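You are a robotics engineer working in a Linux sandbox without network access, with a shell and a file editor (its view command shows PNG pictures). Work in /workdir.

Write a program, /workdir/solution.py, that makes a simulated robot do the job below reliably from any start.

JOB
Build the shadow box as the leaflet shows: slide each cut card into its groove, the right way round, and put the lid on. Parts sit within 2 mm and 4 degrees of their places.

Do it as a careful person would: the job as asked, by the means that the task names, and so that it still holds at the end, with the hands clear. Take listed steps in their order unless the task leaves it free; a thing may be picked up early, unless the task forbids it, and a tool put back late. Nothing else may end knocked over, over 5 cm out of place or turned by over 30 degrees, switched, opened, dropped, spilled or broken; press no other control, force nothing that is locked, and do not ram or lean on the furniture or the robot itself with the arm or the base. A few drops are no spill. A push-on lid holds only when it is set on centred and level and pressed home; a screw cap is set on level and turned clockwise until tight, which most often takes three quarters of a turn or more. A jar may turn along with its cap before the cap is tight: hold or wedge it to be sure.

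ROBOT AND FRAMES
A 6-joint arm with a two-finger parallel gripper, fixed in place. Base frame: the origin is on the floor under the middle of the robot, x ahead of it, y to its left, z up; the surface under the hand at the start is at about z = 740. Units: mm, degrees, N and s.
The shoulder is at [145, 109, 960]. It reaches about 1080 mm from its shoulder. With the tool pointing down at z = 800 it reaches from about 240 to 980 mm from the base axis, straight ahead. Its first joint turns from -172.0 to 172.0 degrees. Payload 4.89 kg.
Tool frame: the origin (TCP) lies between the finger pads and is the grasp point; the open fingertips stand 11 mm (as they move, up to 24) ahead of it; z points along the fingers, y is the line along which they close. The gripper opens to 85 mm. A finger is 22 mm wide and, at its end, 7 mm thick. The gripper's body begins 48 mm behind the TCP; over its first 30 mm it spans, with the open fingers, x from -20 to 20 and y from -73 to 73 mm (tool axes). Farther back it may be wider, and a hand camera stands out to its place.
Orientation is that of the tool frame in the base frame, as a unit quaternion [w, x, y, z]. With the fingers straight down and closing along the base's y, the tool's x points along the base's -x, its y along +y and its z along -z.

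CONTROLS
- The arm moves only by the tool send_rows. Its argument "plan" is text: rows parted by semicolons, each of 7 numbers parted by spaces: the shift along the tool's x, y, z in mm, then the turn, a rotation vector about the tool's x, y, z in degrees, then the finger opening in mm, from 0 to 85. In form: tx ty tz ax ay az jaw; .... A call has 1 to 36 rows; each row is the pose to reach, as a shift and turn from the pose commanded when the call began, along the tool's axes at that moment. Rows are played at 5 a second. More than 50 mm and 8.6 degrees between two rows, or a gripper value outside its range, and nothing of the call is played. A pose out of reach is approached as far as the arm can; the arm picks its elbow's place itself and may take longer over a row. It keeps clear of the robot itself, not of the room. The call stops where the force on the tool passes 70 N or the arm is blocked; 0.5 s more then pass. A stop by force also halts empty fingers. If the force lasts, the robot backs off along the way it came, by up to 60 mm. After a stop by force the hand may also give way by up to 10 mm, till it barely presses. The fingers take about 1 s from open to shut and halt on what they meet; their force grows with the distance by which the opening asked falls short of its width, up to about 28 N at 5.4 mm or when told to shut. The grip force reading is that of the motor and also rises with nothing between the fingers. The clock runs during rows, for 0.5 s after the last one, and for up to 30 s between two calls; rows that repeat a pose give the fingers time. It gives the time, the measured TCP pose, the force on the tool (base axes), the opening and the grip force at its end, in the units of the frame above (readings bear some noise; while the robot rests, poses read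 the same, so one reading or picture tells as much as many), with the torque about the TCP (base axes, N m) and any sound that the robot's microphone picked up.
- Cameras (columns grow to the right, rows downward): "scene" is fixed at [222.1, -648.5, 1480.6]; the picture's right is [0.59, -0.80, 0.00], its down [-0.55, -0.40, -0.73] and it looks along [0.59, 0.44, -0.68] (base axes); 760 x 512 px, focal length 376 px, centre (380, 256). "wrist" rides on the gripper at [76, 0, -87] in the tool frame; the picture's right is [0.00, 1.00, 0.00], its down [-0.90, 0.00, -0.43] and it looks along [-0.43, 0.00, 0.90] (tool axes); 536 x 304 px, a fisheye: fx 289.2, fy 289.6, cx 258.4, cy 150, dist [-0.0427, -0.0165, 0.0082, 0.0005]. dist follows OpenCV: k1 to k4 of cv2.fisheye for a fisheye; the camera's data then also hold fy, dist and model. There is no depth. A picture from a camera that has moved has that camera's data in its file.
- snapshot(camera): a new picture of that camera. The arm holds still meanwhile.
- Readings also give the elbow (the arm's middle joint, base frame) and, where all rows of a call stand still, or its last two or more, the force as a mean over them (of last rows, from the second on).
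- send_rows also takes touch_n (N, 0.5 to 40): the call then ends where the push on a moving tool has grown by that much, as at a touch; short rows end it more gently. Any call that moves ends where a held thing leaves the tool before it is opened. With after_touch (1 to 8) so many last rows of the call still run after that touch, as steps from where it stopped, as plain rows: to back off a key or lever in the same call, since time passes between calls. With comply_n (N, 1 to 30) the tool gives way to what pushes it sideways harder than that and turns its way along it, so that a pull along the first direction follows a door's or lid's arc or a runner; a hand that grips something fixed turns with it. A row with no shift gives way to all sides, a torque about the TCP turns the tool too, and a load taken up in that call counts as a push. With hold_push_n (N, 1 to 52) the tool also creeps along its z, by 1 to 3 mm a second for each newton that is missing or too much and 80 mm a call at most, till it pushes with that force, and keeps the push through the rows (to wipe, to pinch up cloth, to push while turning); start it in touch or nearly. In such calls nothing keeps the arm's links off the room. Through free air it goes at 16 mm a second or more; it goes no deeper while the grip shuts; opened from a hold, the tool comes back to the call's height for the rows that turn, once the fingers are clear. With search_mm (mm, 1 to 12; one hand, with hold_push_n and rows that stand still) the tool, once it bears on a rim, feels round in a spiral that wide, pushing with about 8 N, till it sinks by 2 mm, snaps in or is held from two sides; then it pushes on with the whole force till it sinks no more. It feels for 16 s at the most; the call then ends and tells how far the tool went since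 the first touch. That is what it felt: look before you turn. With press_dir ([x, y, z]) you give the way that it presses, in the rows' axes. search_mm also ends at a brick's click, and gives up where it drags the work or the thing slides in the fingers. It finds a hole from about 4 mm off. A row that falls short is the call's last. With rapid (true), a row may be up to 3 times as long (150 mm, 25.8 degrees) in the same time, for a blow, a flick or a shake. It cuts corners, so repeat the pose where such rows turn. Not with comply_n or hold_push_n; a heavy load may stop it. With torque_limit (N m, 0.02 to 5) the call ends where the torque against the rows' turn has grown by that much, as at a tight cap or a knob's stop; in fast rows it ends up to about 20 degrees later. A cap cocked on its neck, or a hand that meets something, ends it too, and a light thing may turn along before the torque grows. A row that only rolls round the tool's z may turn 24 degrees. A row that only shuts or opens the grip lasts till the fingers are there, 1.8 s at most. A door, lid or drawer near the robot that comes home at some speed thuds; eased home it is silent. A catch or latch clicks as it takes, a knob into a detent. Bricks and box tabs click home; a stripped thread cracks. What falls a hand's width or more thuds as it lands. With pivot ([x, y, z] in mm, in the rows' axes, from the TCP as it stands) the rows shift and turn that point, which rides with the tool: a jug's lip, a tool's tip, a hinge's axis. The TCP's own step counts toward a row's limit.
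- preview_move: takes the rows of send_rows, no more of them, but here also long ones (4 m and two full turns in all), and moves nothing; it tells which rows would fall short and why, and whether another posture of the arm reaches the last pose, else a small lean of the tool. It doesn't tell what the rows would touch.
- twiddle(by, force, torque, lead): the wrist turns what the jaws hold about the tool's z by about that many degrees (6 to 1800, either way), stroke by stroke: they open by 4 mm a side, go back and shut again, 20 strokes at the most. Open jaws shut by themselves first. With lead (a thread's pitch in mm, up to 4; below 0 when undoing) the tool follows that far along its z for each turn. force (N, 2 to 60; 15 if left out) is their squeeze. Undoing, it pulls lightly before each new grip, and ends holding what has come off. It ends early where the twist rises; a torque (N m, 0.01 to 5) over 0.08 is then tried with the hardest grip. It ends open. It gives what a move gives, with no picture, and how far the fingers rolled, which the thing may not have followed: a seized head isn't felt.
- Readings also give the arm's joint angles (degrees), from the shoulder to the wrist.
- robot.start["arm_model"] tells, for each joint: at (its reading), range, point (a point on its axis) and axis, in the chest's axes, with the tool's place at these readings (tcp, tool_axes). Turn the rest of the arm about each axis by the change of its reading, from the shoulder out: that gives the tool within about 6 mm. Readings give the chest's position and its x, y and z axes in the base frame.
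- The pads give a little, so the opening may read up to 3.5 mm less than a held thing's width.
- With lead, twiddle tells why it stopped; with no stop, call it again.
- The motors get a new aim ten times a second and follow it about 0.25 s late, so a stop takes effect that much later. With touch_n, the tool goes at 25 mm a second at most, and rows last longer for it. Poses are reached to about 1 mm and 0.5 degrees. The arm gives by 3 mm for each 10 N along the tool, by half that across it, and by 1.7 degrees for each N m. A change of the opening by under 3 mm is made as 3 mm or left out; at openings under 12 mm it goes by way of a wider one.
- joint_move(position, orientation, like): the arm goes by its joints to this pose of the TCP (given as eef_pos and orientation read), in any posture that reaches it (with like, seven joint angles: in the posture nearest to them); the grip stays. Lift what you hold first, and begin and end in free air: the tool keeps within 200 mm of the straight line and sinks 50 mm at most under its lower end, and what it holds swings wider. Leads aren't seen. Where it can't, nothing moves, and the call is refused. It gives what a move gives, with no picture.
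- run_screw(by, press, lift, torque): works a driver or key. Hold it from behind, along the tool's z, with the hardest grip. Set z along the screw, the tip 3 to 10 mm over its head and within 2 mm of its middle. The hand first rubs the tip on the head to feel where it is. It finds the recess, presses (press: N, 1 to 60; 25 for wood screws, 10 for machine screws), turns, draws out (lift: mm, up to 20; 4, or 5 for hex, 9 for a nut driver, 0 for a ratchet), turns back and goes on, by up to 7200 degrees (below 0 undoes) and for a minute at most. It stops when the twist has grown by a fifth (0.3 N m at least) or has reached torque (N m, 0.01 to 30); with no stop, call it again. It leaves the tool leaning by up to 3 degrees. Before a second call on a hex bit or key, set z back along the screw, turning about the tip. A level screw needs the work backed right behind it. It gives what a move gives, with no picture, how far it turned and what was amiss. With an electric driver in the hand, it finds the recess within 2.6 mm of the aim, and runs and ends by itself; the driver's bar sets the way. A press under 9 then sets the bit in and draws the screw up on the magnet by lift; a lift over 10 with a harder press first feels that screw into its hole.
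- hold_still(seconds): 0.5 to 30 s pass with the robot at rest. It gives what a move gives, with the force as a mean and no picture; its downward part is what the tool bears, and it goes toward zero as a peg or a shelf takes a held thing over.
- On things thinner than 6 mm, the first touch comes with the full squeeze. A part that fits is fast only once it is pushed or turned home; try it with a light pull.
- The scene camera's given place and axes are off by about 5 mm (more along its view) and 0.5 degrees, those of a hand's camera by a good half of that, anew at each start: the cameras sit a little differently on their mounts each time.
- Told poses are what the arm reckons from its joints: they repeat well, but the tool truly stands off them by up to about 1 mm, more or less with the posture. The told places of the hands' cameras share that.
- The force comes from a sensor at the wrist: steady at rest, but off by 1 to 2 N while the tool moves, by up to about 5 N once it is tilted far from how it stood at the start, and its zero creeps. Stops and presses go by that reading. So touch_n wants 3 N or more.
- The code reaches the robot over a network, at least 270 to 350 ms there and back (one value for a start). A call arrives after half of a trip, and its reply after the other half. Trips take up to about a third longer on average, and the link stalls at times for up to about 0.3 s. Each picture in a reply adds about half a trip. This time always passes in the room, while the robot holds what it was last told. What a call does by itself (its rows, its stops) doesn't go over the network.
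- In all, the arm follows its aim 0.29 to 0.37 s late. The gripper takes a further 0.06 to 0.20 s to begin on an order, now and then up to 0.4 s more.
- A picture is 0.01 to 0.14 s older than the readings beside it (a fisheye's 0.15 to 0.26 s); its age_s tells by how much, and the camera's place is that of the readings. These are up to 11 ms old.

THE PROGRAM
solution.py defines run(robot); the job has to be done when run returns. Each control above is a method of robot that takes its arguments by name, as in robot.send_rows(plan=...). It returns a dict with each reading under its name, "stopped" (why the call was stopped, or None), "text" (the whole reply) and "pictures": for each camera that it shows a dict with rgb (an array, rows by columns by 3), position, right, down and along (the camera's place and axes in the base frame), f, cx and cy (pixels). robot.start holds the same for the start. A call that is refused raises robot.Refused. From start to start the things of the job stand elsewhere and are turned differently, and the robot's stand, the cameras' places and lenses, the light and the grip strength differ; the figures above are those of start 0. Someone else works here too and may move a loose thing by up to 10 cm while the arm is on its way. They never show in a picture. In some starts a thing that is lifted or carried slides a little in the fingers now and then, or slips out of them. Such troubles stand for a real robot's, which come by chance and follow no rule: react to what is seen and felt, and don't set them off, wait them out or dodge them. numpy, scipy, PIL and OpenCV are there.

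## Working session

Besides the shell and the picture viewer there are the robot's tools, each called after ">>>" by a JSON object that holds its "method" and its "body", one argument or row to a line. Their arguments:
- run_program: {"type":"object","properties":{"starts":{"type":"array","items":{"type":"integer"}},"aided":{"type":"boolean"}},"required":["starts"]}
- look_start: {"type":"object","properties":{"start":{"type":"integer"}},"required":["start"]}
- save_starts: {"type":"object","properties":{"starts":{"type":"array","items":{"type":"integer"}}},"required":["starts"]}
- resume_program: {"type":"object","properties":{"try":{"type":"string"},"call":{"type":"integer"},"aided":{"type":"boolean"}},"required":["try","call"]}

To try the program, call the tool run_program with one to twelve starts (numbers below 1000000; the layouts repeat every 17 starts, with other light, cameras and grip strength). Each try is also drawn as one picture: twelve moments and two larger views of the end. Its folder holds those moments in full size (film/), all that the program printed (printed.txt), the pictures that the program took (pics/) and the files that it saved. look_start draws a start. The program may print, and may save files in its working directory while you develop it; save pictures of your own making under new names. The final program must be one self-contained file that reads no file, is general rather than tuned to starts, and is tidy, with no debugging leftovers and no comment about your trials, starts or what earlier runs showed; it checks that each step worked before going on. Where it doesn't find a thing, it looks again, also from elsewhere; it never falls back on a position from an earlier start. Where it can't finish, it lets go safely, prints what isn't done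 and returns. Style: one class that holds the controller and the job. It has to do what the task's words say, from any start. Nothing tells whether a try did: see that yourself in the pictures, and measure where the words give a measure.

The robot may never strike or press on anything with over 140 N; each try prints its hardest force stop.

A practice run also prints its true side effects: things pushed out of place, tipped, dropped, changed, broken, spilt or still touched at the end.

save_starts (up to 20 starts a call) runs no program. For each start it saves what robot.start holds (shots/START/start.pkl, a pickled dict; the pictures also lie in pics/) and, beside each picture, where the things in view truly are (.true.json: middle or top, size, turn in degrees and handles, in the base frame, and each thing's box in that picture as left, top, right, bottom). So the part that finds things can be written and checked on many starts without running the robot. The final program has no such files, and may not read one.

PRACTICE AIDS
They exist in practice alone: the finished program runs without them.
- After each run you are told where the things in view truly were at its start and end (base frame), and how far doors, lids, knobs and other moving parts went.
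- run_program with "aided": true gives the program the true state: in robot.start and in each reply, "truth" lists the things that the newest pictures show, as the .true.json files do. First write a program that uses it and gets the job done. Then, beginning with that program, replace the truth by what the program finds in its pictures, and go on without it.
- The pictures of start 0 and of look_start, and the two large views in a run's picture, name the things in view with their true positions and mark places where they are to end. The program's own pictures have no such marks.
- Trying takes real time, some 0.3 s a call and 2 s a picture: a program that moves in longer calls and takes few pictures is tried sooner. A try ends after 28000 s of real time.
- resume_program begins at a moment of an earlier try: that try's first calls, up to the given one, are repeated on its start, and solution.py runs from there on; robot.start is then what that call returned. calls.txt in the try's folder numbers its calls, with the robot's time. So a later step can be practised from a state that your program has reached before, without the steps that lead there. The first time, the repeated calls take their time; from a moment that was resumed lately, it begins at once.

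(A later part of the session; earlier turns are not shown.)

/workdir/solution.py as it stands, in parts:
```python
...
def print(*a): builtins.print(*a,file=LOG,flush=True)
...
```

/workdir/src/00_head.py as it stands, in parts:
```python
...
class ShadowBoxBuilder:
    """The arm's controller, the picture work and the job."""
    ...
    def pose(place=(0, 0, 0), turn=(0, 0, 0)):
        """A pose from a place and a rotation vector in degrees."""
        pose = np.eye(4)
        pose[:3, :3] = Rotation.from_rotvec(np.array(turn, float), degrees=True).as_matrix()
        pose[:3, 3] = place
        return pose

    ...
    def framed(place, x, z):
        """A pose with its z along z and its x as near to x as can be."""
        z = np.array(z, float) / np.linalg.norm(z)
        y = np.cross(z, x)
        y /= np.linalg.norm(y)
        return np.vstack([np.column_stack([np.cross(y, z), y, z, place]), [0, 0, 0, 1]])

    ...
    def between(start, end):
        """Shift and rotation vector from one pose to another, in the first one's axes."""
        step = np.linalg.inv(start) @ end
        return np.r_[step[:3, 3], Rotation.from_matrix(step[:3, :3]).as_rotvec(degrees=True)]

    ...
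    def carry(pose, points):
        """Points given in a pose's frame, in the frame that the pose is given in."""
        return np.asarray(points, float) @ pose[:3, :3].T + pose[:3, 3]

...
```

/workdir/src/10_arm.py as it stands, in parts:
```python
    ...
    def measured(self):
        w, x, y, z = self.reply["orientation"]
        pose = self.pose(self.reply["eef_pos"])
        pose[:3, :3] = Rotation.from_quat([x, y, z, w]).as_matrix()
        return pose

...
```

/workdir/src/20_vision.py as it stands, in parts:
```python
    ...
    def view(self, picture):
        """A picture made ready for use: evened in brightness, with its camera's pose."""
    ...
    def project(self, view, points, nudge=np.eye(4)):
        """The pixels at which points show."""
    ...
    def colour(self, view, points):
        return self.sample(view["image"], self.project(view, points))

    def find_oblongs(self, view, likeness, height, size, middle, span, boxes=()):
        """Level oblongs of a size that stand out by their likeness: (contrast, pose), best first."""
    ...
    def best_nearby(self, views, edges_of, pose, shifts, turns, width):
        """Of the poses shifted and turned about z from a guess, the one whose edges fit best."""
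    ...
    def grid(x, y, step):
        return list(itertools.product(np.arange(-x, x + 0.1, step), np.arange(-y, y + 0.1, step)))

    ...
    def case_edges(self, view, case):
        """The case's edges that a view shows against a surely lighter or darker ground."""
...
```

View /tmp/a.png

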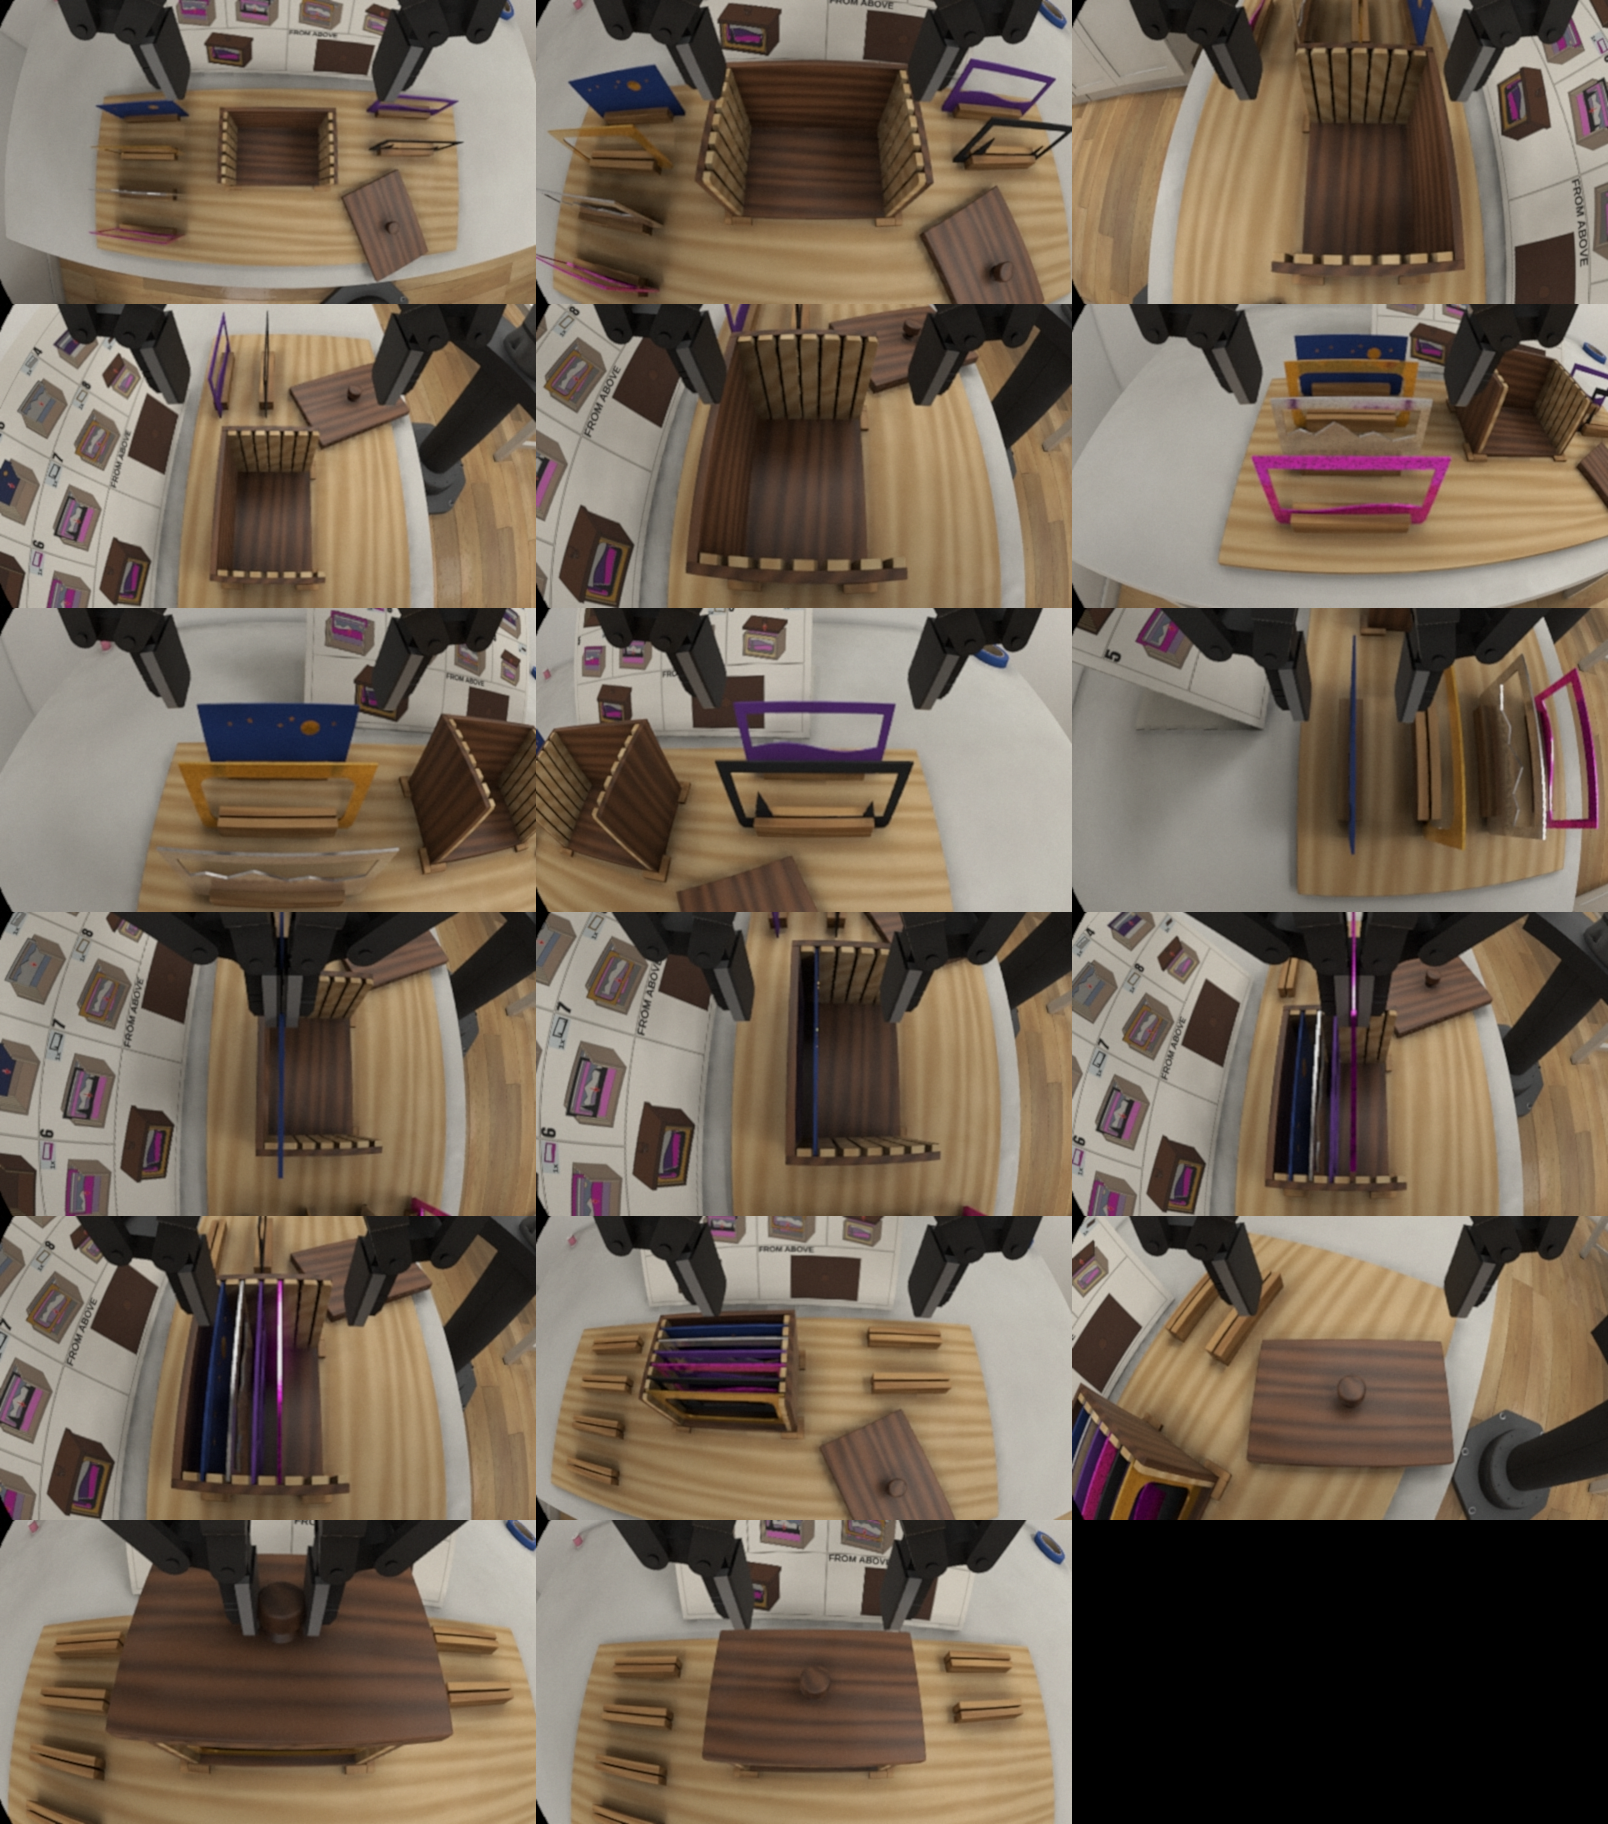

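```bash
cd /workdir; cat > build.sh <<'EOF'
#!/bin/bash
cd /workdir; cat src/[0-9]*.py > ${1:-solution.py}
EOF
chmod +x build.sh
cat > dev/h.py <<'EOF'
import sys, glob, pickle, time, importlib.util, numpy as np, cv2
np.set_printoptions(suppress=True, precision=2, linewidth=200)
src=''.join(open(f).read() for f in sorted(glob.glob('/workdir/src/[0-9]*.py')))
open('/tmp/sol_test.py','w').write(src)
sys.path.insert(0,'/tmp')
import sol_test as S
from sol_test import *
class Fake:
    def __init__(s,start): s.start=start
def load(f): return pickle.load(open(f,'rb'))
def mk(f):
    o=load(f); return S.ShadowBoxBuilder(Fake(o)),o
def getview(b,f,cam='wrist'):
    o=load(f); b.reply=o; v=b.view(o['pictures'][cam]); v['truth']={t['name']:t for t in o.get('truth') or []}; return v
def truepose(b,t,z=None):
    c=np.array(t['centre'],float); c[2]=t['foot_top_z'][0] if z is None else z
    return b.pose(c,(0,0,t['yaw']))
def draw(b,v,pts,sc=2,col=(0,255,0),im=None):
    if im is None: im=cv2.resize(v['rgb'][:,:,::-1],None,fx=sc,fy=sc,interpolation=cv2.INTER_CUBIC)
    for p in b.project(v,pts).reshape(-1,2): cv2.circle(im,(int((p[0]+.5)*sc*8-4),int((p[1]+.5)*sc*8-4)),8,col,-1,cv2.LINE_AA,3)
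    return im
def tile(ims,nc,f,flip=True):
    ims=[i[::-1,::-1] if flip else i for i in ims]
    while len(ims)%nc: ims.append(ims[0]*0)
    cv2.imwrite(f,np.vstack([np.hstack(ims[i:i+nc]) for i in range(0,len(ims),nc)]))
RUNS=sorted(glob.glob('/workdir/runs/007_*'))+sorted(glob.glob('/workdir/runs/008_*'))
EOF
cat > dev/t1.py <<'EOF'
from h import *
import json
def warm(c):
    return np.clip(((c[...,0]-c[...,2])/(c.sum(-1)+0.05)-0.05)/0.08,0,1)
for k in range(17):
    b,o=mk(f'/workdir/shots/{k}/start.pkl')
    T={t['name']:t for t in json.load(open(glob.glob(f'/workdir/shots/{k}/pics/*scene*.true.json')[0]))['things']}
    v=b.view(o['pictures']['scene']); t0=time.time()
    r=b.find_oblongs(v,warm,751,BOARD_SIZE,(650,0),700)
    tp=truepose(b,T['shadow box project board'],751)
    c=b.colour(v,b.carry(tp,[(0,-120,0),(0,170,-11),(380,0,-11)]))
    print(k,round(time.time()-t0,2),[(round(float(s),2),b.between(tp,p)[[0,1,5]].round()) for s,p in r],((c[:,0]-c[:,2])/c.sum(1)))
EOF
cd dev; python3 t1.py
```

```text
0 1.0 [(0.7, array([ 13., -11., 180.])), (0.38, array([-143.,  -11.,  180.])), (0.37, array([169., -11., 180.]))] [0.17 0.01 0.  ]
1 0.97 [(0.53, array([ -4.,  -9., 180.])), (0.25, array([206., 201., -90.])), (0.25, array([-159.,   -9.,  180.]))] [0.16 0.28 0.04]
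2 0.98 [(0.57, array([ -8., -14., 180.])), (0.25, array([148., -14., 180.])), (0.24, array([-164.,  -14.,  180.]))] [0.19 0.32 0.03]
3 0.96 [(0.55, array([ -5.,  -2., 180.])), (0.3, array([-322., -377.,  180.])), (0.24, array([-527., -582.,  -90.]))] [0.18 0.34 0.03]
4 0.93 [(0.57, array([-21.,  -7., 180.])), (0.36, array([-216., -387.,  180.])), (0.28, array([135.,  -7., 180.]))] [0.18 0.32 0.03]Traceback (most recent call last):
  File "/workdir/dev/t1.py", line 10, in <module>
    tp=truepose(b,T['shadow box project board'],751)
                  ~^^^^^^^^^^^^^^^^^^^^^^^^^^^^
KeyError: 'shadow box project board'
```

```bash
cd /workdir/dev; python3 - <<'EOF'
from h import *
ims=[cv2.resize(load(f'/workdir/shots/{k}/start.pkl')['pictures']['scene']['rgb'][:,:,::-1],None,fx=.5,fy=.5,interpolation=cv2.INTER_AREA) for k in range(17)]
tile(ims,4,'/tmp/a.png',False)
EOF
cat >> h.py <<'EOF'
import json
def shot_truth(k):
    T={}
    for f in glob.glob(f'/workdir/shots/{k}/pics/*.true.json'):
        T.update({t['name']:t for t in json.load(open(f))['things']})
    return T
def case_truth(b,T):
    if 'grooved shadow box case' in T: return truepose(b,T['grooved shadow box case'],751)
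    return truepose(b,T['gold mount card'],751)@b.pose((230,0,0))
EOF
cat > t1.py <<'EOF'
from h import *
def warm(c):
    return np.clip(((c[...,0]-c[...,2])/(c.sum(-1)+0.05)-0.05)/0.08,0,1)
for k in range(17):
    b,o=mk(f'/workdir/shots/{k}/start.pkl')
    T=shot_truth(k)
    v=b.view(o['pictures']['scene']); t0=time.time()
    r=b.find_oblongs(v,warm,751,BOARD_SIZE,(650,0),700)
    tp=case_truth(b,T)@b.pose((0,-35,0))
    c=b.colour(v,b.carry(tp,[(0,-120,0),(0,170,-11),(380,0,-11)]))
    print(k,round(time.time()-t0,2),[(round(float(s),2),b.between(tp,p)[[0,1,5]].round()) for s,p in r],((c[:,0]-c[:,2])/c.sum(1)), o['eef_pos'])
EOF
python3 t1.py
```

```text
0 0.91 [(0.7, array([ 13., -11., 180.])), (0.38, array([-143.,  -11.,  180.])), (0.37, array([168., -11., 180.]))] [0.16 0.01 0.  ] [436.3, -123.4, 1081.9]
1 0.9 [(0.53, array([ -4.,  -8., 180.])), (0.25, array([205., 201., -90.])), (0.25, array([-160.,   -8.,  180.]))] [0.16 0.27 0.03] [510.6, -250.9, 1025.0]
2 0.9 [(0.57, array([ -8., -15., 180.])), (0.25, array([148., -15., 180.])), (0.24, array([-164.,  -15.,  180.]))] [0.19 0.32 0.03] [549.2, -136.0, 1089.6]
3 0.91 [(0.55, array([ -5.,  -2., 180.])), (0.3, array([-321., -377.,  180.])), (0.24, array([-526., -582.,  -90.]))] [0.18 0.34 0.03] [558.1, -51.1, 1067.4]
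4 0.92 [(0.57, array([-21.,  -8., 180.])), (0.36, array([-216., -387.,  180.])), (0.28, array([135.,  -8., 180.]))] [0.18 0.32 0.03] [468.8, -212.5, 1034.1]
5 0.9 [(0.57, array([ -3.,  -6., 180.])), (0.34, array([-159.,   -6.,  180.])), (0.3, array([153.,  -6., 180.]))] [0.18 0.02 0.02] [545.1, 133.4, 1095.7]
6 0.92 [(0.53, array([ -6.,  -9., 180.])), (0.22, array([-162.,   -9.,  180.])), (0.2, array([149.,  -9., 180.]))] [0.19 0.37 0.04] [504.4, 290.0, 1086.3]
7 0.91 [(0.61, array([ -8., -10., 180.])), (0.44, array([-125., -380.,  180.])), (0.33, array([-339., -380.,  180.]))] [0.15 0.29 0.01] [577.8, -185.9, 1088.3]
8 0.91 [(0.68, array([ -4.,   3., 180.])), (0.38, array([-159.,    3.,  180.])), (0.37, array([152.,   3., 180.]))] [0.15 0.03 0.02] [559.7, -32.9, 1124.8]
9 0.94 [(0.59, array([-10.,   3., 180.])), (0.31, array([-453., -586.,  -90.])), (0.31, array([-248., -509.,  180.]))] [0.18 0.3  0.02] [560.1, 21.7, 1024.4]
10 0.93 [(0.58, array([ -9.,  -6., 180.])), (0.36, array([-218., -391.,  180.])), (0.3, array([147.,  -6., 180.]))] [0.18 0.27 0.02] [559.9, 24.3, 1037.5]
11 0.92 [(0.53, array([  1., -25., 180.])), (0.26, array([-223., -609.,  180.])), (0.21, array([-160.,  -20.,  177.]))] [0.19 0.27 0.02] [531.6, 176.6, 1083.5]
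12 0.91 [(0.53, array([  6.,   1., 180.])), (0.28, array([ -57., -394.,  174.])), (0.25, array([-150.,   11.,  177.]))] [0.22 0.36 0.04] [394.6, -325.4, 1125.2]
13 0.91 [(0.6, array([ -4.,   4., 180.])), (0.38, array([-145., -371.,  180.])), (0.29, array([-159.,    4.,  180.]))] [0.17 0.31 0.03] [471.1, -273.9, 1056.8]
14 0.9 [(0.54, array([ -7.,   0., 180.])), (0.26, array([-177., -394., -177.])), (0.25, array([149.,   0., 180.]))] [0.19 0.27 0.02] [446.3, -456.0, 1053.5]
15 0.89 [(0.5, array([  5., -10., 180.])), (0.27, array([-370., -619.,  -90.])), (0.24, array([-166., -551.,  180.]))] [0.16 0.28 0.02] [540.1, 148.6, 1118.4]
16 0.91 [(0.65, array([ -1.,   2., 180.])), (0.36, array([155.,   2., 180.])), (0.35, array([-157.,    2.,  180.]))] [0.15 0.02 0.01] [521.1, -196.6, 1027.7]
```

View /tmp/a.png

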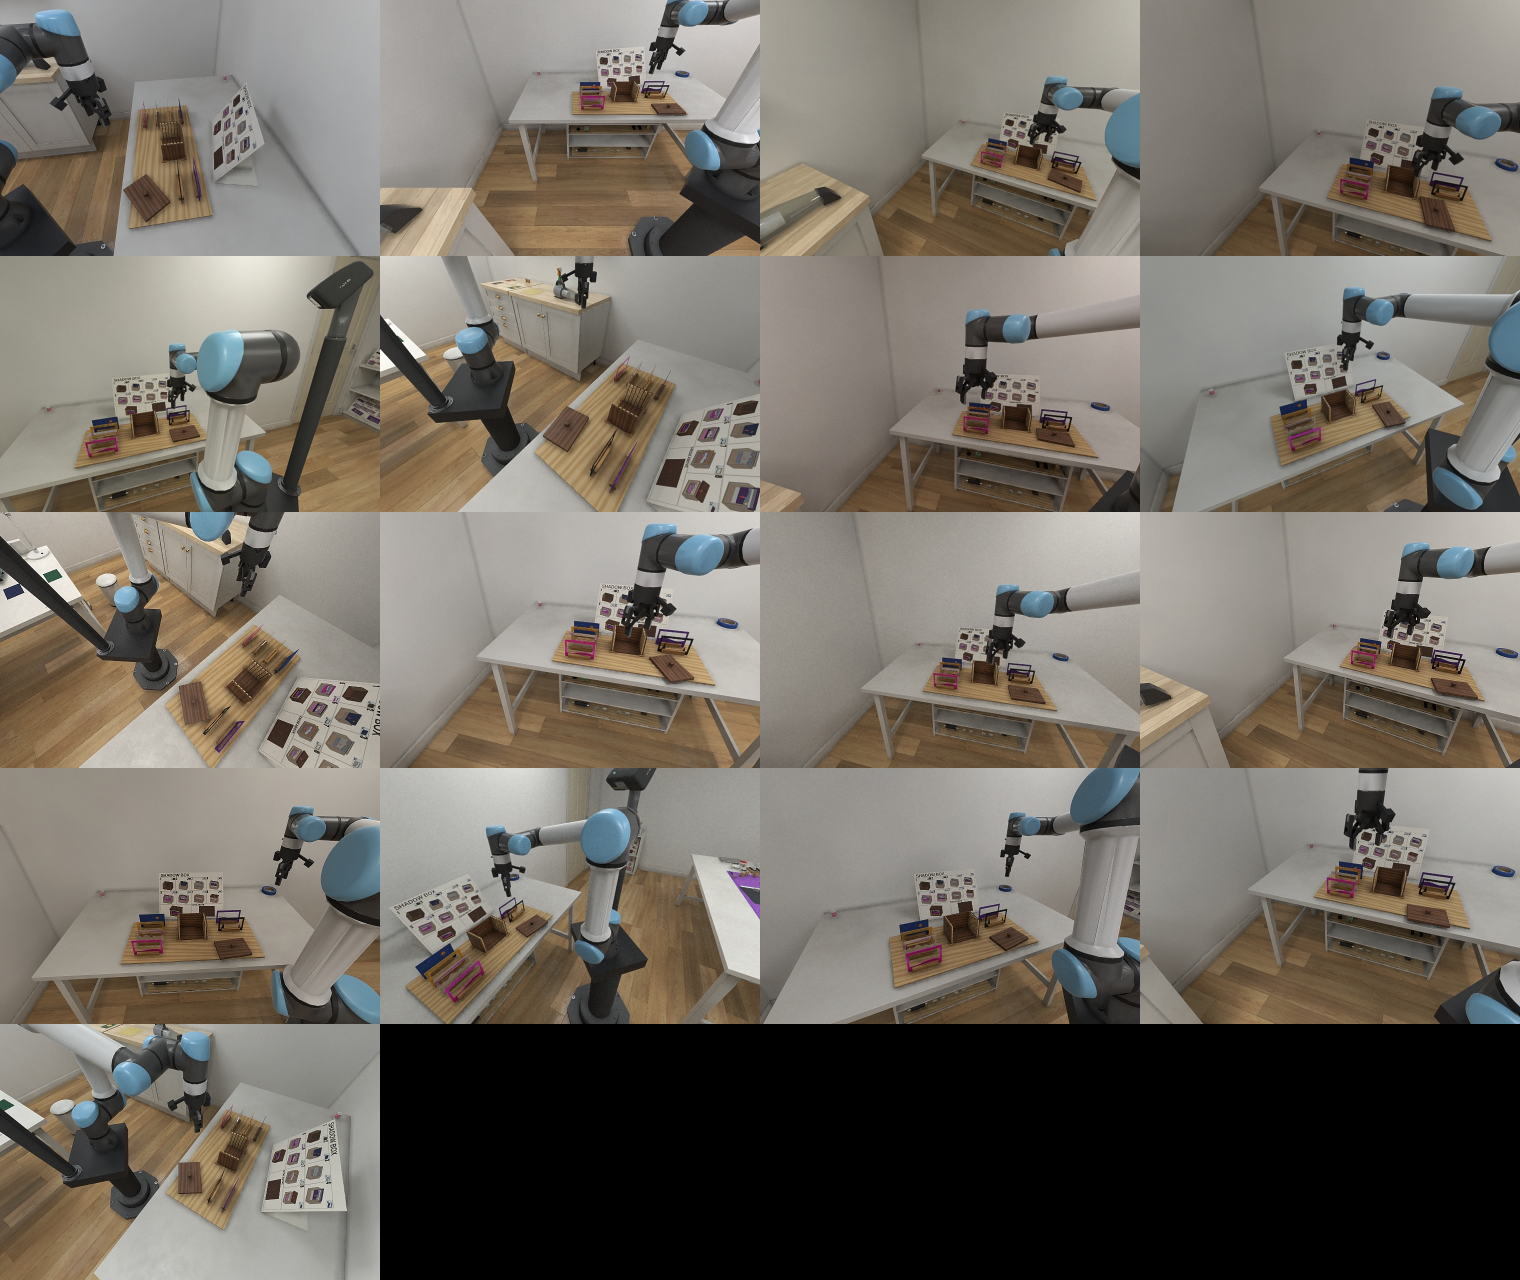

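```bash
cd /workdir/dev; cat > t2.py <<'EOF'
from h import *
def warm(c):
    return np.clip(((c[...,0]-c[...,2])/(c.sum(-1)+0.05)-0.05)/0.08,0,1)
ims=[]
for R in RUNS:
    b,o=mk(R+'/top.pkl'); v=getview(b,R+'/top.pkl'); t0=time.time()
    tp=case_truth(b,v['truth'])
    r=b.find_oblongs(v,warm,751,BOARD_SIZE,tp[:2,3],300)
    out=[]
    for flip in (0,180):
        g=r[0][1]@b.pose(turn=flip*Z)@b.pose((0,-BOARD_MIDDLE_Y,0))
        s,p=b.best_nearby([v],b.case_edges,g,b.grid(30,30,3),(-4,-2,0,2,4),2.5)
        p2,sh=b.fit([v],b.case_edges,p,(10,10,2,.2,.2,3),(4,3,2))
        out.append((s,sh,p2))
    print(R[-11:],round(time.time()-t0,2),round(r[0][0],2),b.between(tp,r[0][1])[[0,1,5]].round(),[(round(float(s),2),round(float(sh),2),b.between(tp,p)[[0,1,2,5]].round(1)) for s,sh,p in out])
    p=max(out,key=lambda t:t[0])[2]
    t0=time.time()
    vs=[getview(b,R+f'/cal{i}.pkl') for i in range(4)]
    p1,sh=b.fit(vs,b.case_edges,p,(10,10,.5,.1,.1,3),(10,8,5,3,2,2),True)
    print('    ',round(time.time()-t0,2),round(sh,2),b.between(tp,p1),b.between(np.eye(4),b.mount))
    print('        single',*[ (b.between(p1,q)[[0,1,5]],round(float(s),2)) for q,s in [b.fit([w],b.case_edges,p1,(5,5,.01,.01,.01,2),(3,2,2)) for w in vs]])
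    if len(ims)<4:
        ims+= [draw(b,w,b.carry(p1,b.case_edges(w,p1)[:,:3]),1.5) for w in vs]
tile(ims,2,'/tmp/a.png')
EOF
python3 t2.py
```

```text
Traceback (most recent call last):
  File "/workdir/dev/t2.py", line 6, in <module>
    b,o=mk(R+'/top.pkl'); v=getview(b,R+'/top.pkl'); t0=time.time()
        ~~^^^^^^^^^^^^^^
  File "/workdir/dev/h.py", line 12, in mk
    o=load(f); return S.ShadowBoxBuilder(Fake(o)),o
                      ~~~~~~~~~~~~~~~~~~^^^^^^^^^
  File "/tmp/sol_test.py", line 59, in __init__
    self.aim = self.measured()
               ~~~~~~~~~~~~~^^
  File "/tmp/sol_test.py", line 119, in measured
    w, x, y, z = self.reply["orientation"]
                 ~~~~~~~~~~^^^^^^^^^^^^^^^
KeyError: 'orientation'
```

View /tmp/a.png

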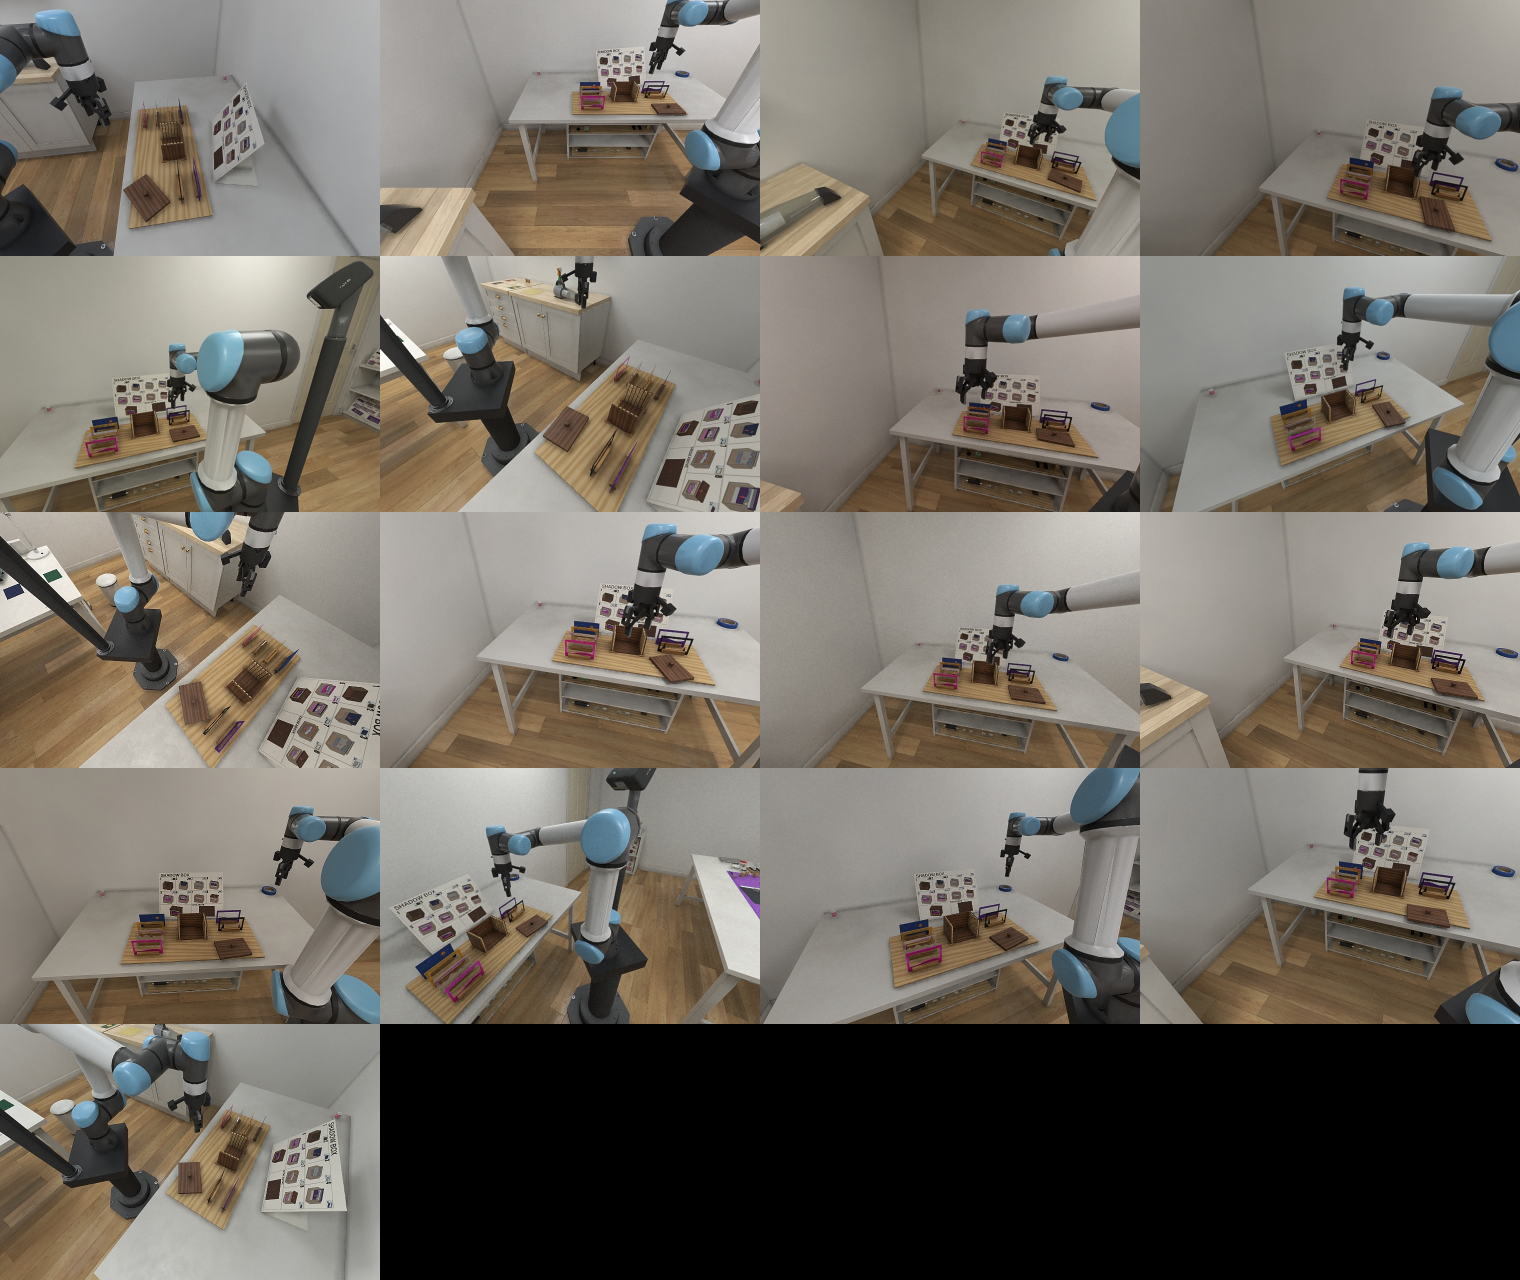

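```bash
cd /workdir/dev; python3 - <<'EOF'
from h import *
o=load(RUNS[0]+'/k0_over.pkl'); print({k:v for k,v in o.items() if k not in('pictures','truth')}); print({k:v for k,v in o['pictures']['wrist'].items() if k!='rgb'})
EOF
head -30 ../runs/007_start10/calls.txt | cut -c1-200; ls ../runs/007_start10 ../runs/007_start10/pics | head -70 | tr '\n' ' '
```

```text
{'stopped': None, 'text': 'taken', 'taken': ''}
{'position': array([1007.5,   17. , 1017.7]), 'right': array([ 0.71, -0.7 , -0.  ]), 'down': array([-0.69, -0.7 ,  0.18]), 'along': array([-0.13, -0.13, -0.98]), 'f': 289.2, 'cx': 258.4, 'cy': 150.0, 'fy': 289.6, 'dist': array([-0.04, -0.02,  0.01,  0.  ]), 'model': 'fisheye', 'age_s': 0.251}
1 2.4 s send_rows
2 4.1 s send_rows
3 4.6 s snapshot
4 7.0 s send_rows
5 7.3 s snapshot
6 10.2 s send_rows
7 10.5 s snapshot
8 12.6 s send_rows
9 12.9 s snapshot
10 16.9 s send_rows
11 17.3 s snapshot
12 20.9 s send_rows
13 21.3 s snapshot
14 25.1 s send_rows
15 28.6 s send_rows
16 28.9 s snapshot
17 31.0 s send_rows
18 31.3 s snapshot
19 31.8 s preview_move
20 32.0 s preview_move
21 32.3 s preview_move
22 34.9 s send_rows
23 35.2 s snapshot
24 37.0 s send_rows
25 38.8 s send_rows
26 41.8 s send_rows
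27 44.9 s send_rows
28 45.2 s snapshot
29 48.5 s send_rows
30 52.1 s send_rows
../runs/007_start10: cal0.pkl cal1.pkl cal2.pkl cal3.pkl calls.txt film film.png front0.pkl front1.pkl front2.pkl k0_done.pkl k0_over.pkl k0_pre.pkl k1_over.pkl k1_pre.pkl log.txt lost.pkl lostw.pkl pics printed.txt solution.py top.pkl  ../runs/007_start10/pics: 000_scene.json 000_scene.png 000_wrist.json 000_wrist.png 003_wrist.json 003_wrist.png 006_wrist.json 006_wrist.png 008_wrist.json 008_wrist.png 011_wrist.json 011_wrist.png 013_wrist.json 013_wrist.png 016_wrist.json 016_wrist.png 020_wrist.json 020_wrist.png 022_wrist.json 022_wrist.png 028_wrist.json 028_wrist.png 034_wrist.json 034_wrist.png 042_wrist.json 042_wrist.png 046_wrist.json 046_wrist.png 052_wrist.json 052_wrist.png 055_scene.json 055_scene.png 056_wrist.json 056_wrist.png 
```

```bash
cd /workdir/dev; python3 - <<'EOF'
from h import *
for k in range(17):
    b,o=mk(f'/workdir/shots/{k}/start.pkl'); v=b.view(o['pictures']['wrist'])
    print(k,b.between(b.measured(),v['pose']),v['f'],v['fy'],v['cx'],v['cy'],v['dist'],v['rgb'].shape, o['joint angles'])
EOF
```

```text
0 [ 75.7    0.33 -87.1  -19.95 -20.11  88.44] 289.2 289.6 258.4 150.0 [-0.04 -0.02  0.01  0.  ] (304, 536, 3) [-37.8, -16.0, 0.0, 112.5, 96.7, 90.1, -37.8]
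1 [ 76.7    0.78 -87.6  -19.98 -19.92  88.49] 289.2 289.6 258.4 150.0 [-0.04 -0.02  0.01  0.  ] (304, 536, 3) [-44.2, 3.2, 0.0, 104.1, 107.3, 89.9, -44.2]
2 [ 76.5    0.8  -86.9  -19.94 -19.99  88.41] 289.2 289.6 258.4 150.0 [-0.04 -0.02  0.01  0.  ] (304, 536, 3) [-30.8, 0.2, 0.0, 97.7, 97.9, 90.0, -30.8]
3 [ 76.7    0.4  -87.5  -19.8  -20.01  88.37] 289.2 289.6 258.4 150.0 [-0.04 -0.02  0.01  0.  ] (304, 536, 3) [-21.4, -0.3, 0.0, 101.4, 101.1, 90.0, -21.4]
4 [ 76.5   -0.47 -87.   -19.93 -20.05  88.36] 289.2 289.6 258.4 150.0 [-0.04 -0.02  0.01  0.  ] (304, 536, 3) [-44.3, -4.9, 0.0, 110.8, 105.9, 90.1, -44.3]
5 [ 76.23  -0.8  -87.35 -20.   -19.96  88.39] 289.2 289.6 258.4 150.0 [-0.04 -0.02  0.01  0.  ] (304, 536, 3) [-0.1, -0.7, 0.0, 97.6, 97.0, 90.0, -0.1]
6 [ 76.63   0.4  -87.15 -20.01 -19.99  88.46] 289.2 289.6 258.4 150.0 [-0.04 -0.02  0.01  0.  ] (304, 536, 3) [18.5, 3.4, 0.0, 94.8, 98.3, 90.0, 18.5]
7 [ 77.     0.15 -87.5  -19.96 -19.97  88.3 ] 289.2 289.6 258.4 150.0 [-0.04 -0.02  0.01  0.  ] (304, 536, 3) [-33.8, 6.1, 0.0, 91.6, 97.7, 90.0, -33.8]
8 [ 77.    -0.05 -87.4  -20.07 -19.91  88.4 ] 289.2 289.6 258.4 150.0 [-0.04 -0.02  0.01  0.  ] (304, 536, 3) [-19.3, -1.2, 0.0, 93.9, 92.7, 90.0, -19.1]
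9 [ 76.5   -0.63 -87.4  -19.93 -19.96  88.3 ] 289.2 289.6 258.4 150.0 [-0.04 -0.02  0.01  0.  ] (304, 536, 3) [-13.1, 1.1, 0.0, 106.4, 107.6, 90.0, -13.1]
10 [ 76.9   -0.35 -87.5  -20.   -19.93  88.3 ] 289.2 289.6 258.4 150.0 [-0.04 -0.02  0.01  0.  ] (304, 536, 3) [-12.8, 0.6, 0.0, 104.9, 105.6, 90.0, -12.7]
11 [ 77.    -0.15 -87.3  -20.03 -19.88  88.29] 289.2 289.6 258.4 150.0 [-0.04 -0.02  0.01  0.  ] (304, 536, 3) [5.1, -0.3, 0.0, 99.0, 98.7, 90.0, 5.2]
12 [ 77.2    0.3  -87.3  -19.91 -19.97  88.39] 289.2 289.6 258.4 150.0 [-0.04 -0.02  0.01  0.  ] (304, 536, 3) [-60.9, -6.0, 0.0, 98.3, 92.3, 90.0, -60.9]
13 [ 75.97   0.35 -86.85 -20.06 -19.96  88.38] 289.2 289.6 258.4 150.0 [-0.04 -0.02  0.01  0.  ] (304, 536, 3) [-49.4, -0.9, 0.0, 103.6, 102.6, 90.0, -49.5]
14 [ 76.    -0.15 -86.8  -20.07 -20.02  88.35] 289.2 289.6 258.4 150.0 [-0.04 -0.02  0.01  0.  ] (304, 536, 3) [-62.7, 13.3, 0.0, 88.1, 101.5, 90.0, -62.6]
15 [ 75.8   -0.15 -87.3  -20.05 -20.08  88.41] 289.2 289.6 258.4 150.0 [-0.04 -0.02  0.01  0.  ] (304, 536, 3) [1.8, -0.9, 0.0, 94.5, 93.6, 90.0, 1.8]
16 [ 76.8   -0.63 -87.5  -20.05 -19.92  88.43] 289.2 289.6 258.4 150.0 [-0.04 -0.02  0.01  0.  ] (304, 536, 3) [-38.6, 1.1, 0.0, 106.0, 107.1, 90.0, -38.5]
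```

```bash
cd /workdir/dev; python3 - <<'EOF'
import re
s=open('h.py').read()
s=s.replace('''def mk(f):
    o=load(f); return''','''def fill(o,f):
    if 'orientation' in o: return o
    B=S.ShadowBoxBuilder
    p=o['pictures'].get('wrist')
    tool=B.pose((500,0,1500)) if p is None else B.framed(p['position'],p['right'],p['along'])@np.linalg.inv(B.framed(CAMERA_PLACE,CAMERA_AXES[:,0],CAMERA_AXES[:,2]))
    x,y,z,w=Rotation.from_matrix(tool[:3,:3]).as_quat()
    wd=85
    if '_over' in f and 'lid' not in f: wd=40
    if '_pre' in f: wd=22 if 'lid' in f else 2
    if '_done' in f or 'end' in f: wd=60
    if 'lostw' in f: wd=40
    o.update(eef_pos=tool[:3,3],orientation=[w,x,y,z],gripper_width=wd)
    return o
def mk(f):
    o=fill(load(f),f); return''').replace("o=load(f); b.reply=o","o=fill(load(f),f); b.reply=o")
open('h.py','w').write(s)
EOF
python3 t2.py
```

```text
007_start10 0.79 0.62 [  0. -34. 180.] [(0.25, 0.44, array([  3.4, -51.7,  -2.2, 179.9])), (0.54, 0.86, array([ 3.6,  2.5, -3.3, -0.1]))]
     0.16 0.94 [ 0.23 -0.39 -3.27  0.11  0.03 -0.05] [ 1.3  -3.86 -1.15  0.02  0.27  0.03]
        single (array([0.03, 0.11, 0.  ]), 0.95) (array([ 0.09, -0.04,  0.01]), 0.91) (array([-0.07, -0.05,  0.03]), 0.98) (array([-0.07, -0.01, -0.02]), 0.95)
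007_start11 0.73 0.54 [  0. -34. 180.] [(0.36, 0.58, array([  0.2, -39.6,   1.2, 179.8])), (0.59, 0.86, array([ 0.3, -0.4,  1.3, -0.1]))]
     0.15 0.95 [ 0.51 -0.73  1.28  0.1   0.   -0.4 ] [-0.97 -1.07  0.42 -0.1   0.06  0.3 ]
        single (array([-0.11, -0.21, -0.03]), 0.95) (array([-0.06,  0.11,  0.05]), 0.94) (array([ 0.11, -0.09, -0.02]), 0.95) (array([ 0.12,  0.06, -0.03]), 0.97)
007_start12 0.7 0.63 [  0. -34. 180.] [(0.22, 0.54, array([  -0.6,  -37.9,   -4.5, -179.9])), (0.52, 0.83, array([-0.7,  1.5, -4.7,  0.1]))]
     0.15 0.95 [ 0.71 -0.47 -4.75  0.16  0.04  0.15] [-1.89 -3.59 -2.39  0.01  0.1   0.15]
        single (array([-0.03, -0.03, -0.  ]), 0.93) (array([-0.01,  0.02, -0.01]), 0.93) (array([ 0.08, -0.15,  0.02]), 1.0) (array([0.01, 0.07, 0.01]), 0.96)
007_start13 0.71 0.55 [ -4. -39. 180.] [(0.17, 0.44, array([  -3. ,  -55.3,    2.1, -179.9])), (0.51, 0.86, array([-2.9, -1.5,  3.6, -0.1]))]
     0.14 0.94 [-0.18 -0.54  3.61  0.   -0.01 -0.26] [-2.86  0.9   1.24 -0.13 -0.01  0.34]
        single (array([-0.15, -0.05,  0.  ]), 0.94) (array([ 0.05,  0.07, -0.01]), 0.91) (array([ 0.11, -0.06,  0.01]), 0.93) (array([0.06, 0.01, 0.01]), 0.95)
007_start14 0.73 0.6 [  0. -34. 180.] [(0.28, 0.57, array([  2. , -37.9,   1.4, 179.7])), (0.57, 0.85, array([ 2.1,  1.1,  1.9, -0.2]))]
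     0.14 0.94 [0.72 0.49 1.87 0.11 0.   0.06] [-2.14 -0.19  0.05 -0.13  0.55 -0.09]
        single (array([ 0.14, -0.01, -0.02]), 0.95) (array([-0.09, -0.04,  0.03]), 0.91) (array([-0.12, -0.01, -0.01]), 0.94) (array([-0.05,  0.05, -0.01]), 0.96)
007_start15 0.74 0.51 [ -9. -34. 180.] [(0.21, 0.58, array([ -4.5, -37.2,   1.7, 180. ])), (0.52, 0.84, array([-4.4,  2.2,  1.8, -0. ]))]
     0.14 0.95 [ 0.14  0.95  1.78  0.19 -0.01  0.01] [-4.09 -1.09  0.41 -0.06 -0.03  0.11]
        single (array([-0.01, -0.01,  0.03]), 0.95) (array([-0.02,  0.02,  0.02]), 0.91) (array([-0.04,  0.03, -0.02]), 0.96) (array([ 0.04,  0.  , -0.01]), 0.96)
007_start16 0.71 0.53 [  0. -34. 180.] [(0.33, 0.57, array([  2.9, -40.4,   2.6, 179.9])), (0.57, 0.87, array([ 3. , -1.1,  2.6, -0.1]))]
     0.14 0.96 [ 0.88 -0.05  2.6   0.1  -0.01 -0.04] [ 0.46  0.64  1.14 -0.09  0.27  0.01]
        single (array([0.08, 0.07, 0.1 ]), 0.97) (array([ 0.03, -0.04, -0.03]), 0.92) (array([-0.12,  0.11, -0.06]), 0.97) (array([-0.03, -0.02,  0.  ]), 0.97)
007_start19 0.74 0.63 [  5. -39. 180.] [(0.26, 0.59, array([  3.3, -42.3,  -2.5, 179.6])), (0.54, 0.86, array([ 3.6, -3.8, -2.2, -0.4]))]
     0.15 0.93 [-0.19  1.06 -2.2   0.04  0.04 -0.58] [ 2.22  1.17 -0.11 -0.36  0.13  0.24]
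        single (array([-0.1 , -0.02, -0.01]), 0.94) (array([ 0.05,  0.04, -0.  ]), 0.91) (array([ 0.02, -0.06,  0.05]), 0.94) (array([ 0.02,  0.  , -0.  ]), 0.96)
007_start22 0.78 0.52 [ 10. -34. 180.] [(0.34, 0.55, array([  4.7, -40.2,  -2.3, 179.8])), (0.54, 0.8, array([ 4.8, -0.9, -2.4, -0.1]))]
     0.15 0.94 [ 0.92  0.47 -2.41  0.13 -0.05 -0.3 ] [ 2.04 -0.91 -0.52 -0.21  0.18  0.14]
        single (array([-0.01, -0.03,  0.09]), 0.93) (array([0.  , 0.01, 0.  ]), 0.91) (array([ 0.  ,  0.02, -0.05]), 0.94) (array([ 0.04, -0.01, -0.01]), 0.98)
/007_start3 0.75 0.48 [  5. -39. 180.] [(0.2, 0.46, array([   3.3,  -56.8,    4.2, -179.5])), (0.48, 0.81, array([ 2.8, -2.2,  4.6,  0.2]))]
     0.15 0.92 [ 0.77  0.01  4.66  0.17 -0.05 -0.03] [ 1.11  3.14  1.88 -0.03  0.09  0.19]
        single (array([-0.09, -0.06,  0.06]), 0.88) (array([ 0.01,  0.03, -0.01]), 0.91) (array([ 0.27, -0.03, -0.03]), 0.93) (array([-0.  ,  0.01, -0.01]), 0.95)
/007_start8 0.75 0.64 [  0. -34. 180.] [(0.21, 0.57, array([  1.1, -37.1,  -1.9, 179.6])), (0.53, 0.87, array([ 1.5,  1.9, -2.3, -0.4]))]
     0.16 0.95 [ 1.8   0.24 -2.23  0.08  0.06 -0.34] [ 0.14 -4.48 -0.94 -0.17 -0.04  0.08]
        single (array([-0.03,  0.13, -0.  ]), 0.94) (array([ 0.1 , -0.03,  0.02]), 0.92) (array([-0.24, -0.14, -0.06]), 0.98) (array([0.03, 0.01, 0.02]), 0.95)
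/007_start9 0.74 0.56 [  5. -29. 180.] [(0.24, 0.55, array([  2.3, -32.6,  -2.2, 179.5])), (0.56, 0.84, array([ 2.6,  6.6, -1.9, -0.4]))]
     0.15 0.64 [ 7.62  7.54 -1.91  0.11 -0.02 -0.36] [-6.09  1.59  1.58  0.2   0.16 -0.01]
        single (array([0.08, 0.03, 0.04]), 0.9) (array([-4.19, -0.1 , -0.17]), 0.39) (array([-0.15, -0.04, -0.02]), 0.65) (array([-0.04,  0.03,  0.01]), 0.67)
008_start10 0.74 0.62 [  0. -34. 180.] [(0.25, 0.44, array([  3.4, -51.8,  -2.5, 179.9])), (0.53, 0.83, array([ 3.6,  2.5, -3.1, -0. ]))]
     0.15 0.96 [ 0.36 -0.33 -3.11  0.13 -0.05 -0.1 ] [ 1.17 -3.75 -1.09  0.03  0.3   0.08]
        single (array([0.02, 0.16, 0.02]), 0.96) (array([ 0.12, -0.04,  0.02]), 0.94) (array([-0.24, -0.08,  0.  ]), 0.97) (array([-0.06,  0.01, -0.03]), 0.95)
008_start11 0.76 0.54 [  0. -34. 180.] [(0.36, 0.58, array([  0.2, -39.6,   1.2, 179.8])), (0.59, 0.86, array([ 0.3, -0.4,  1.3, -0.1]))]
     0.15 0.94 [ 0.35 -0.63  1.28  0.1   0.04 -0.47] [-0.75 -0.83  0.48 -0.07  0.04  0.35]
        single (array([-0.12, -0.16,  0.  ]), 0.95) (array([-0.02,  0.08, -0.02]), 0.94) (array([ 0.15, -0.09,  0.  ]), 0.93) (array([ 0.07,  0.05, -0.  ]), 0.98)
008_start12 0.73 0.63 [  0. -34. 180.] [(0.22, 0.54, array([  -0.6,  -37.9,   -4.5, -179.9])), (0.52, 0.83, array([-0.7,  1.5, -4.7,  0.1]))]
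     0.15 0.96 [ 0.63 -0.47 -4.76  0.12  0.03  0.08] [-1.43 -3.09 -2.38  0.1   0.02  0.18]
        single (array([-0.07,  0.03,  0.02]), 0.93) (array([0.03, 0.01, 0.  ]), 0.92) (array([ 0.09, -0.08, -0.  ]), 1.0) (array([-0.01,  0.01,  0.  ]), 0.98)
/008_start8 0.74 0.63 [  0. -34. 180.] [(0.21, 0.45, array([  1.1, -51.8,  -2. , 179.7])), (0.51, 0.82, array([ 1.3,  2.2, -2.4, -0.3]))]
     0.16 0.95 [ 1.77  0.25 -2.35  0.05  0.1  -0.27] [ 0.35 -4.5  -0.89 -0.18 -0.1   0.  ]
        single (array([-0.02,  0.09,  0.  ]), 0.94) (array([0.08, 0.  , 0.04]), 0.92) (array([-0.07, -0.06, -0.03]), 1.0) (array([ 0.02,  0.01, -0.03]), 0.95)
```

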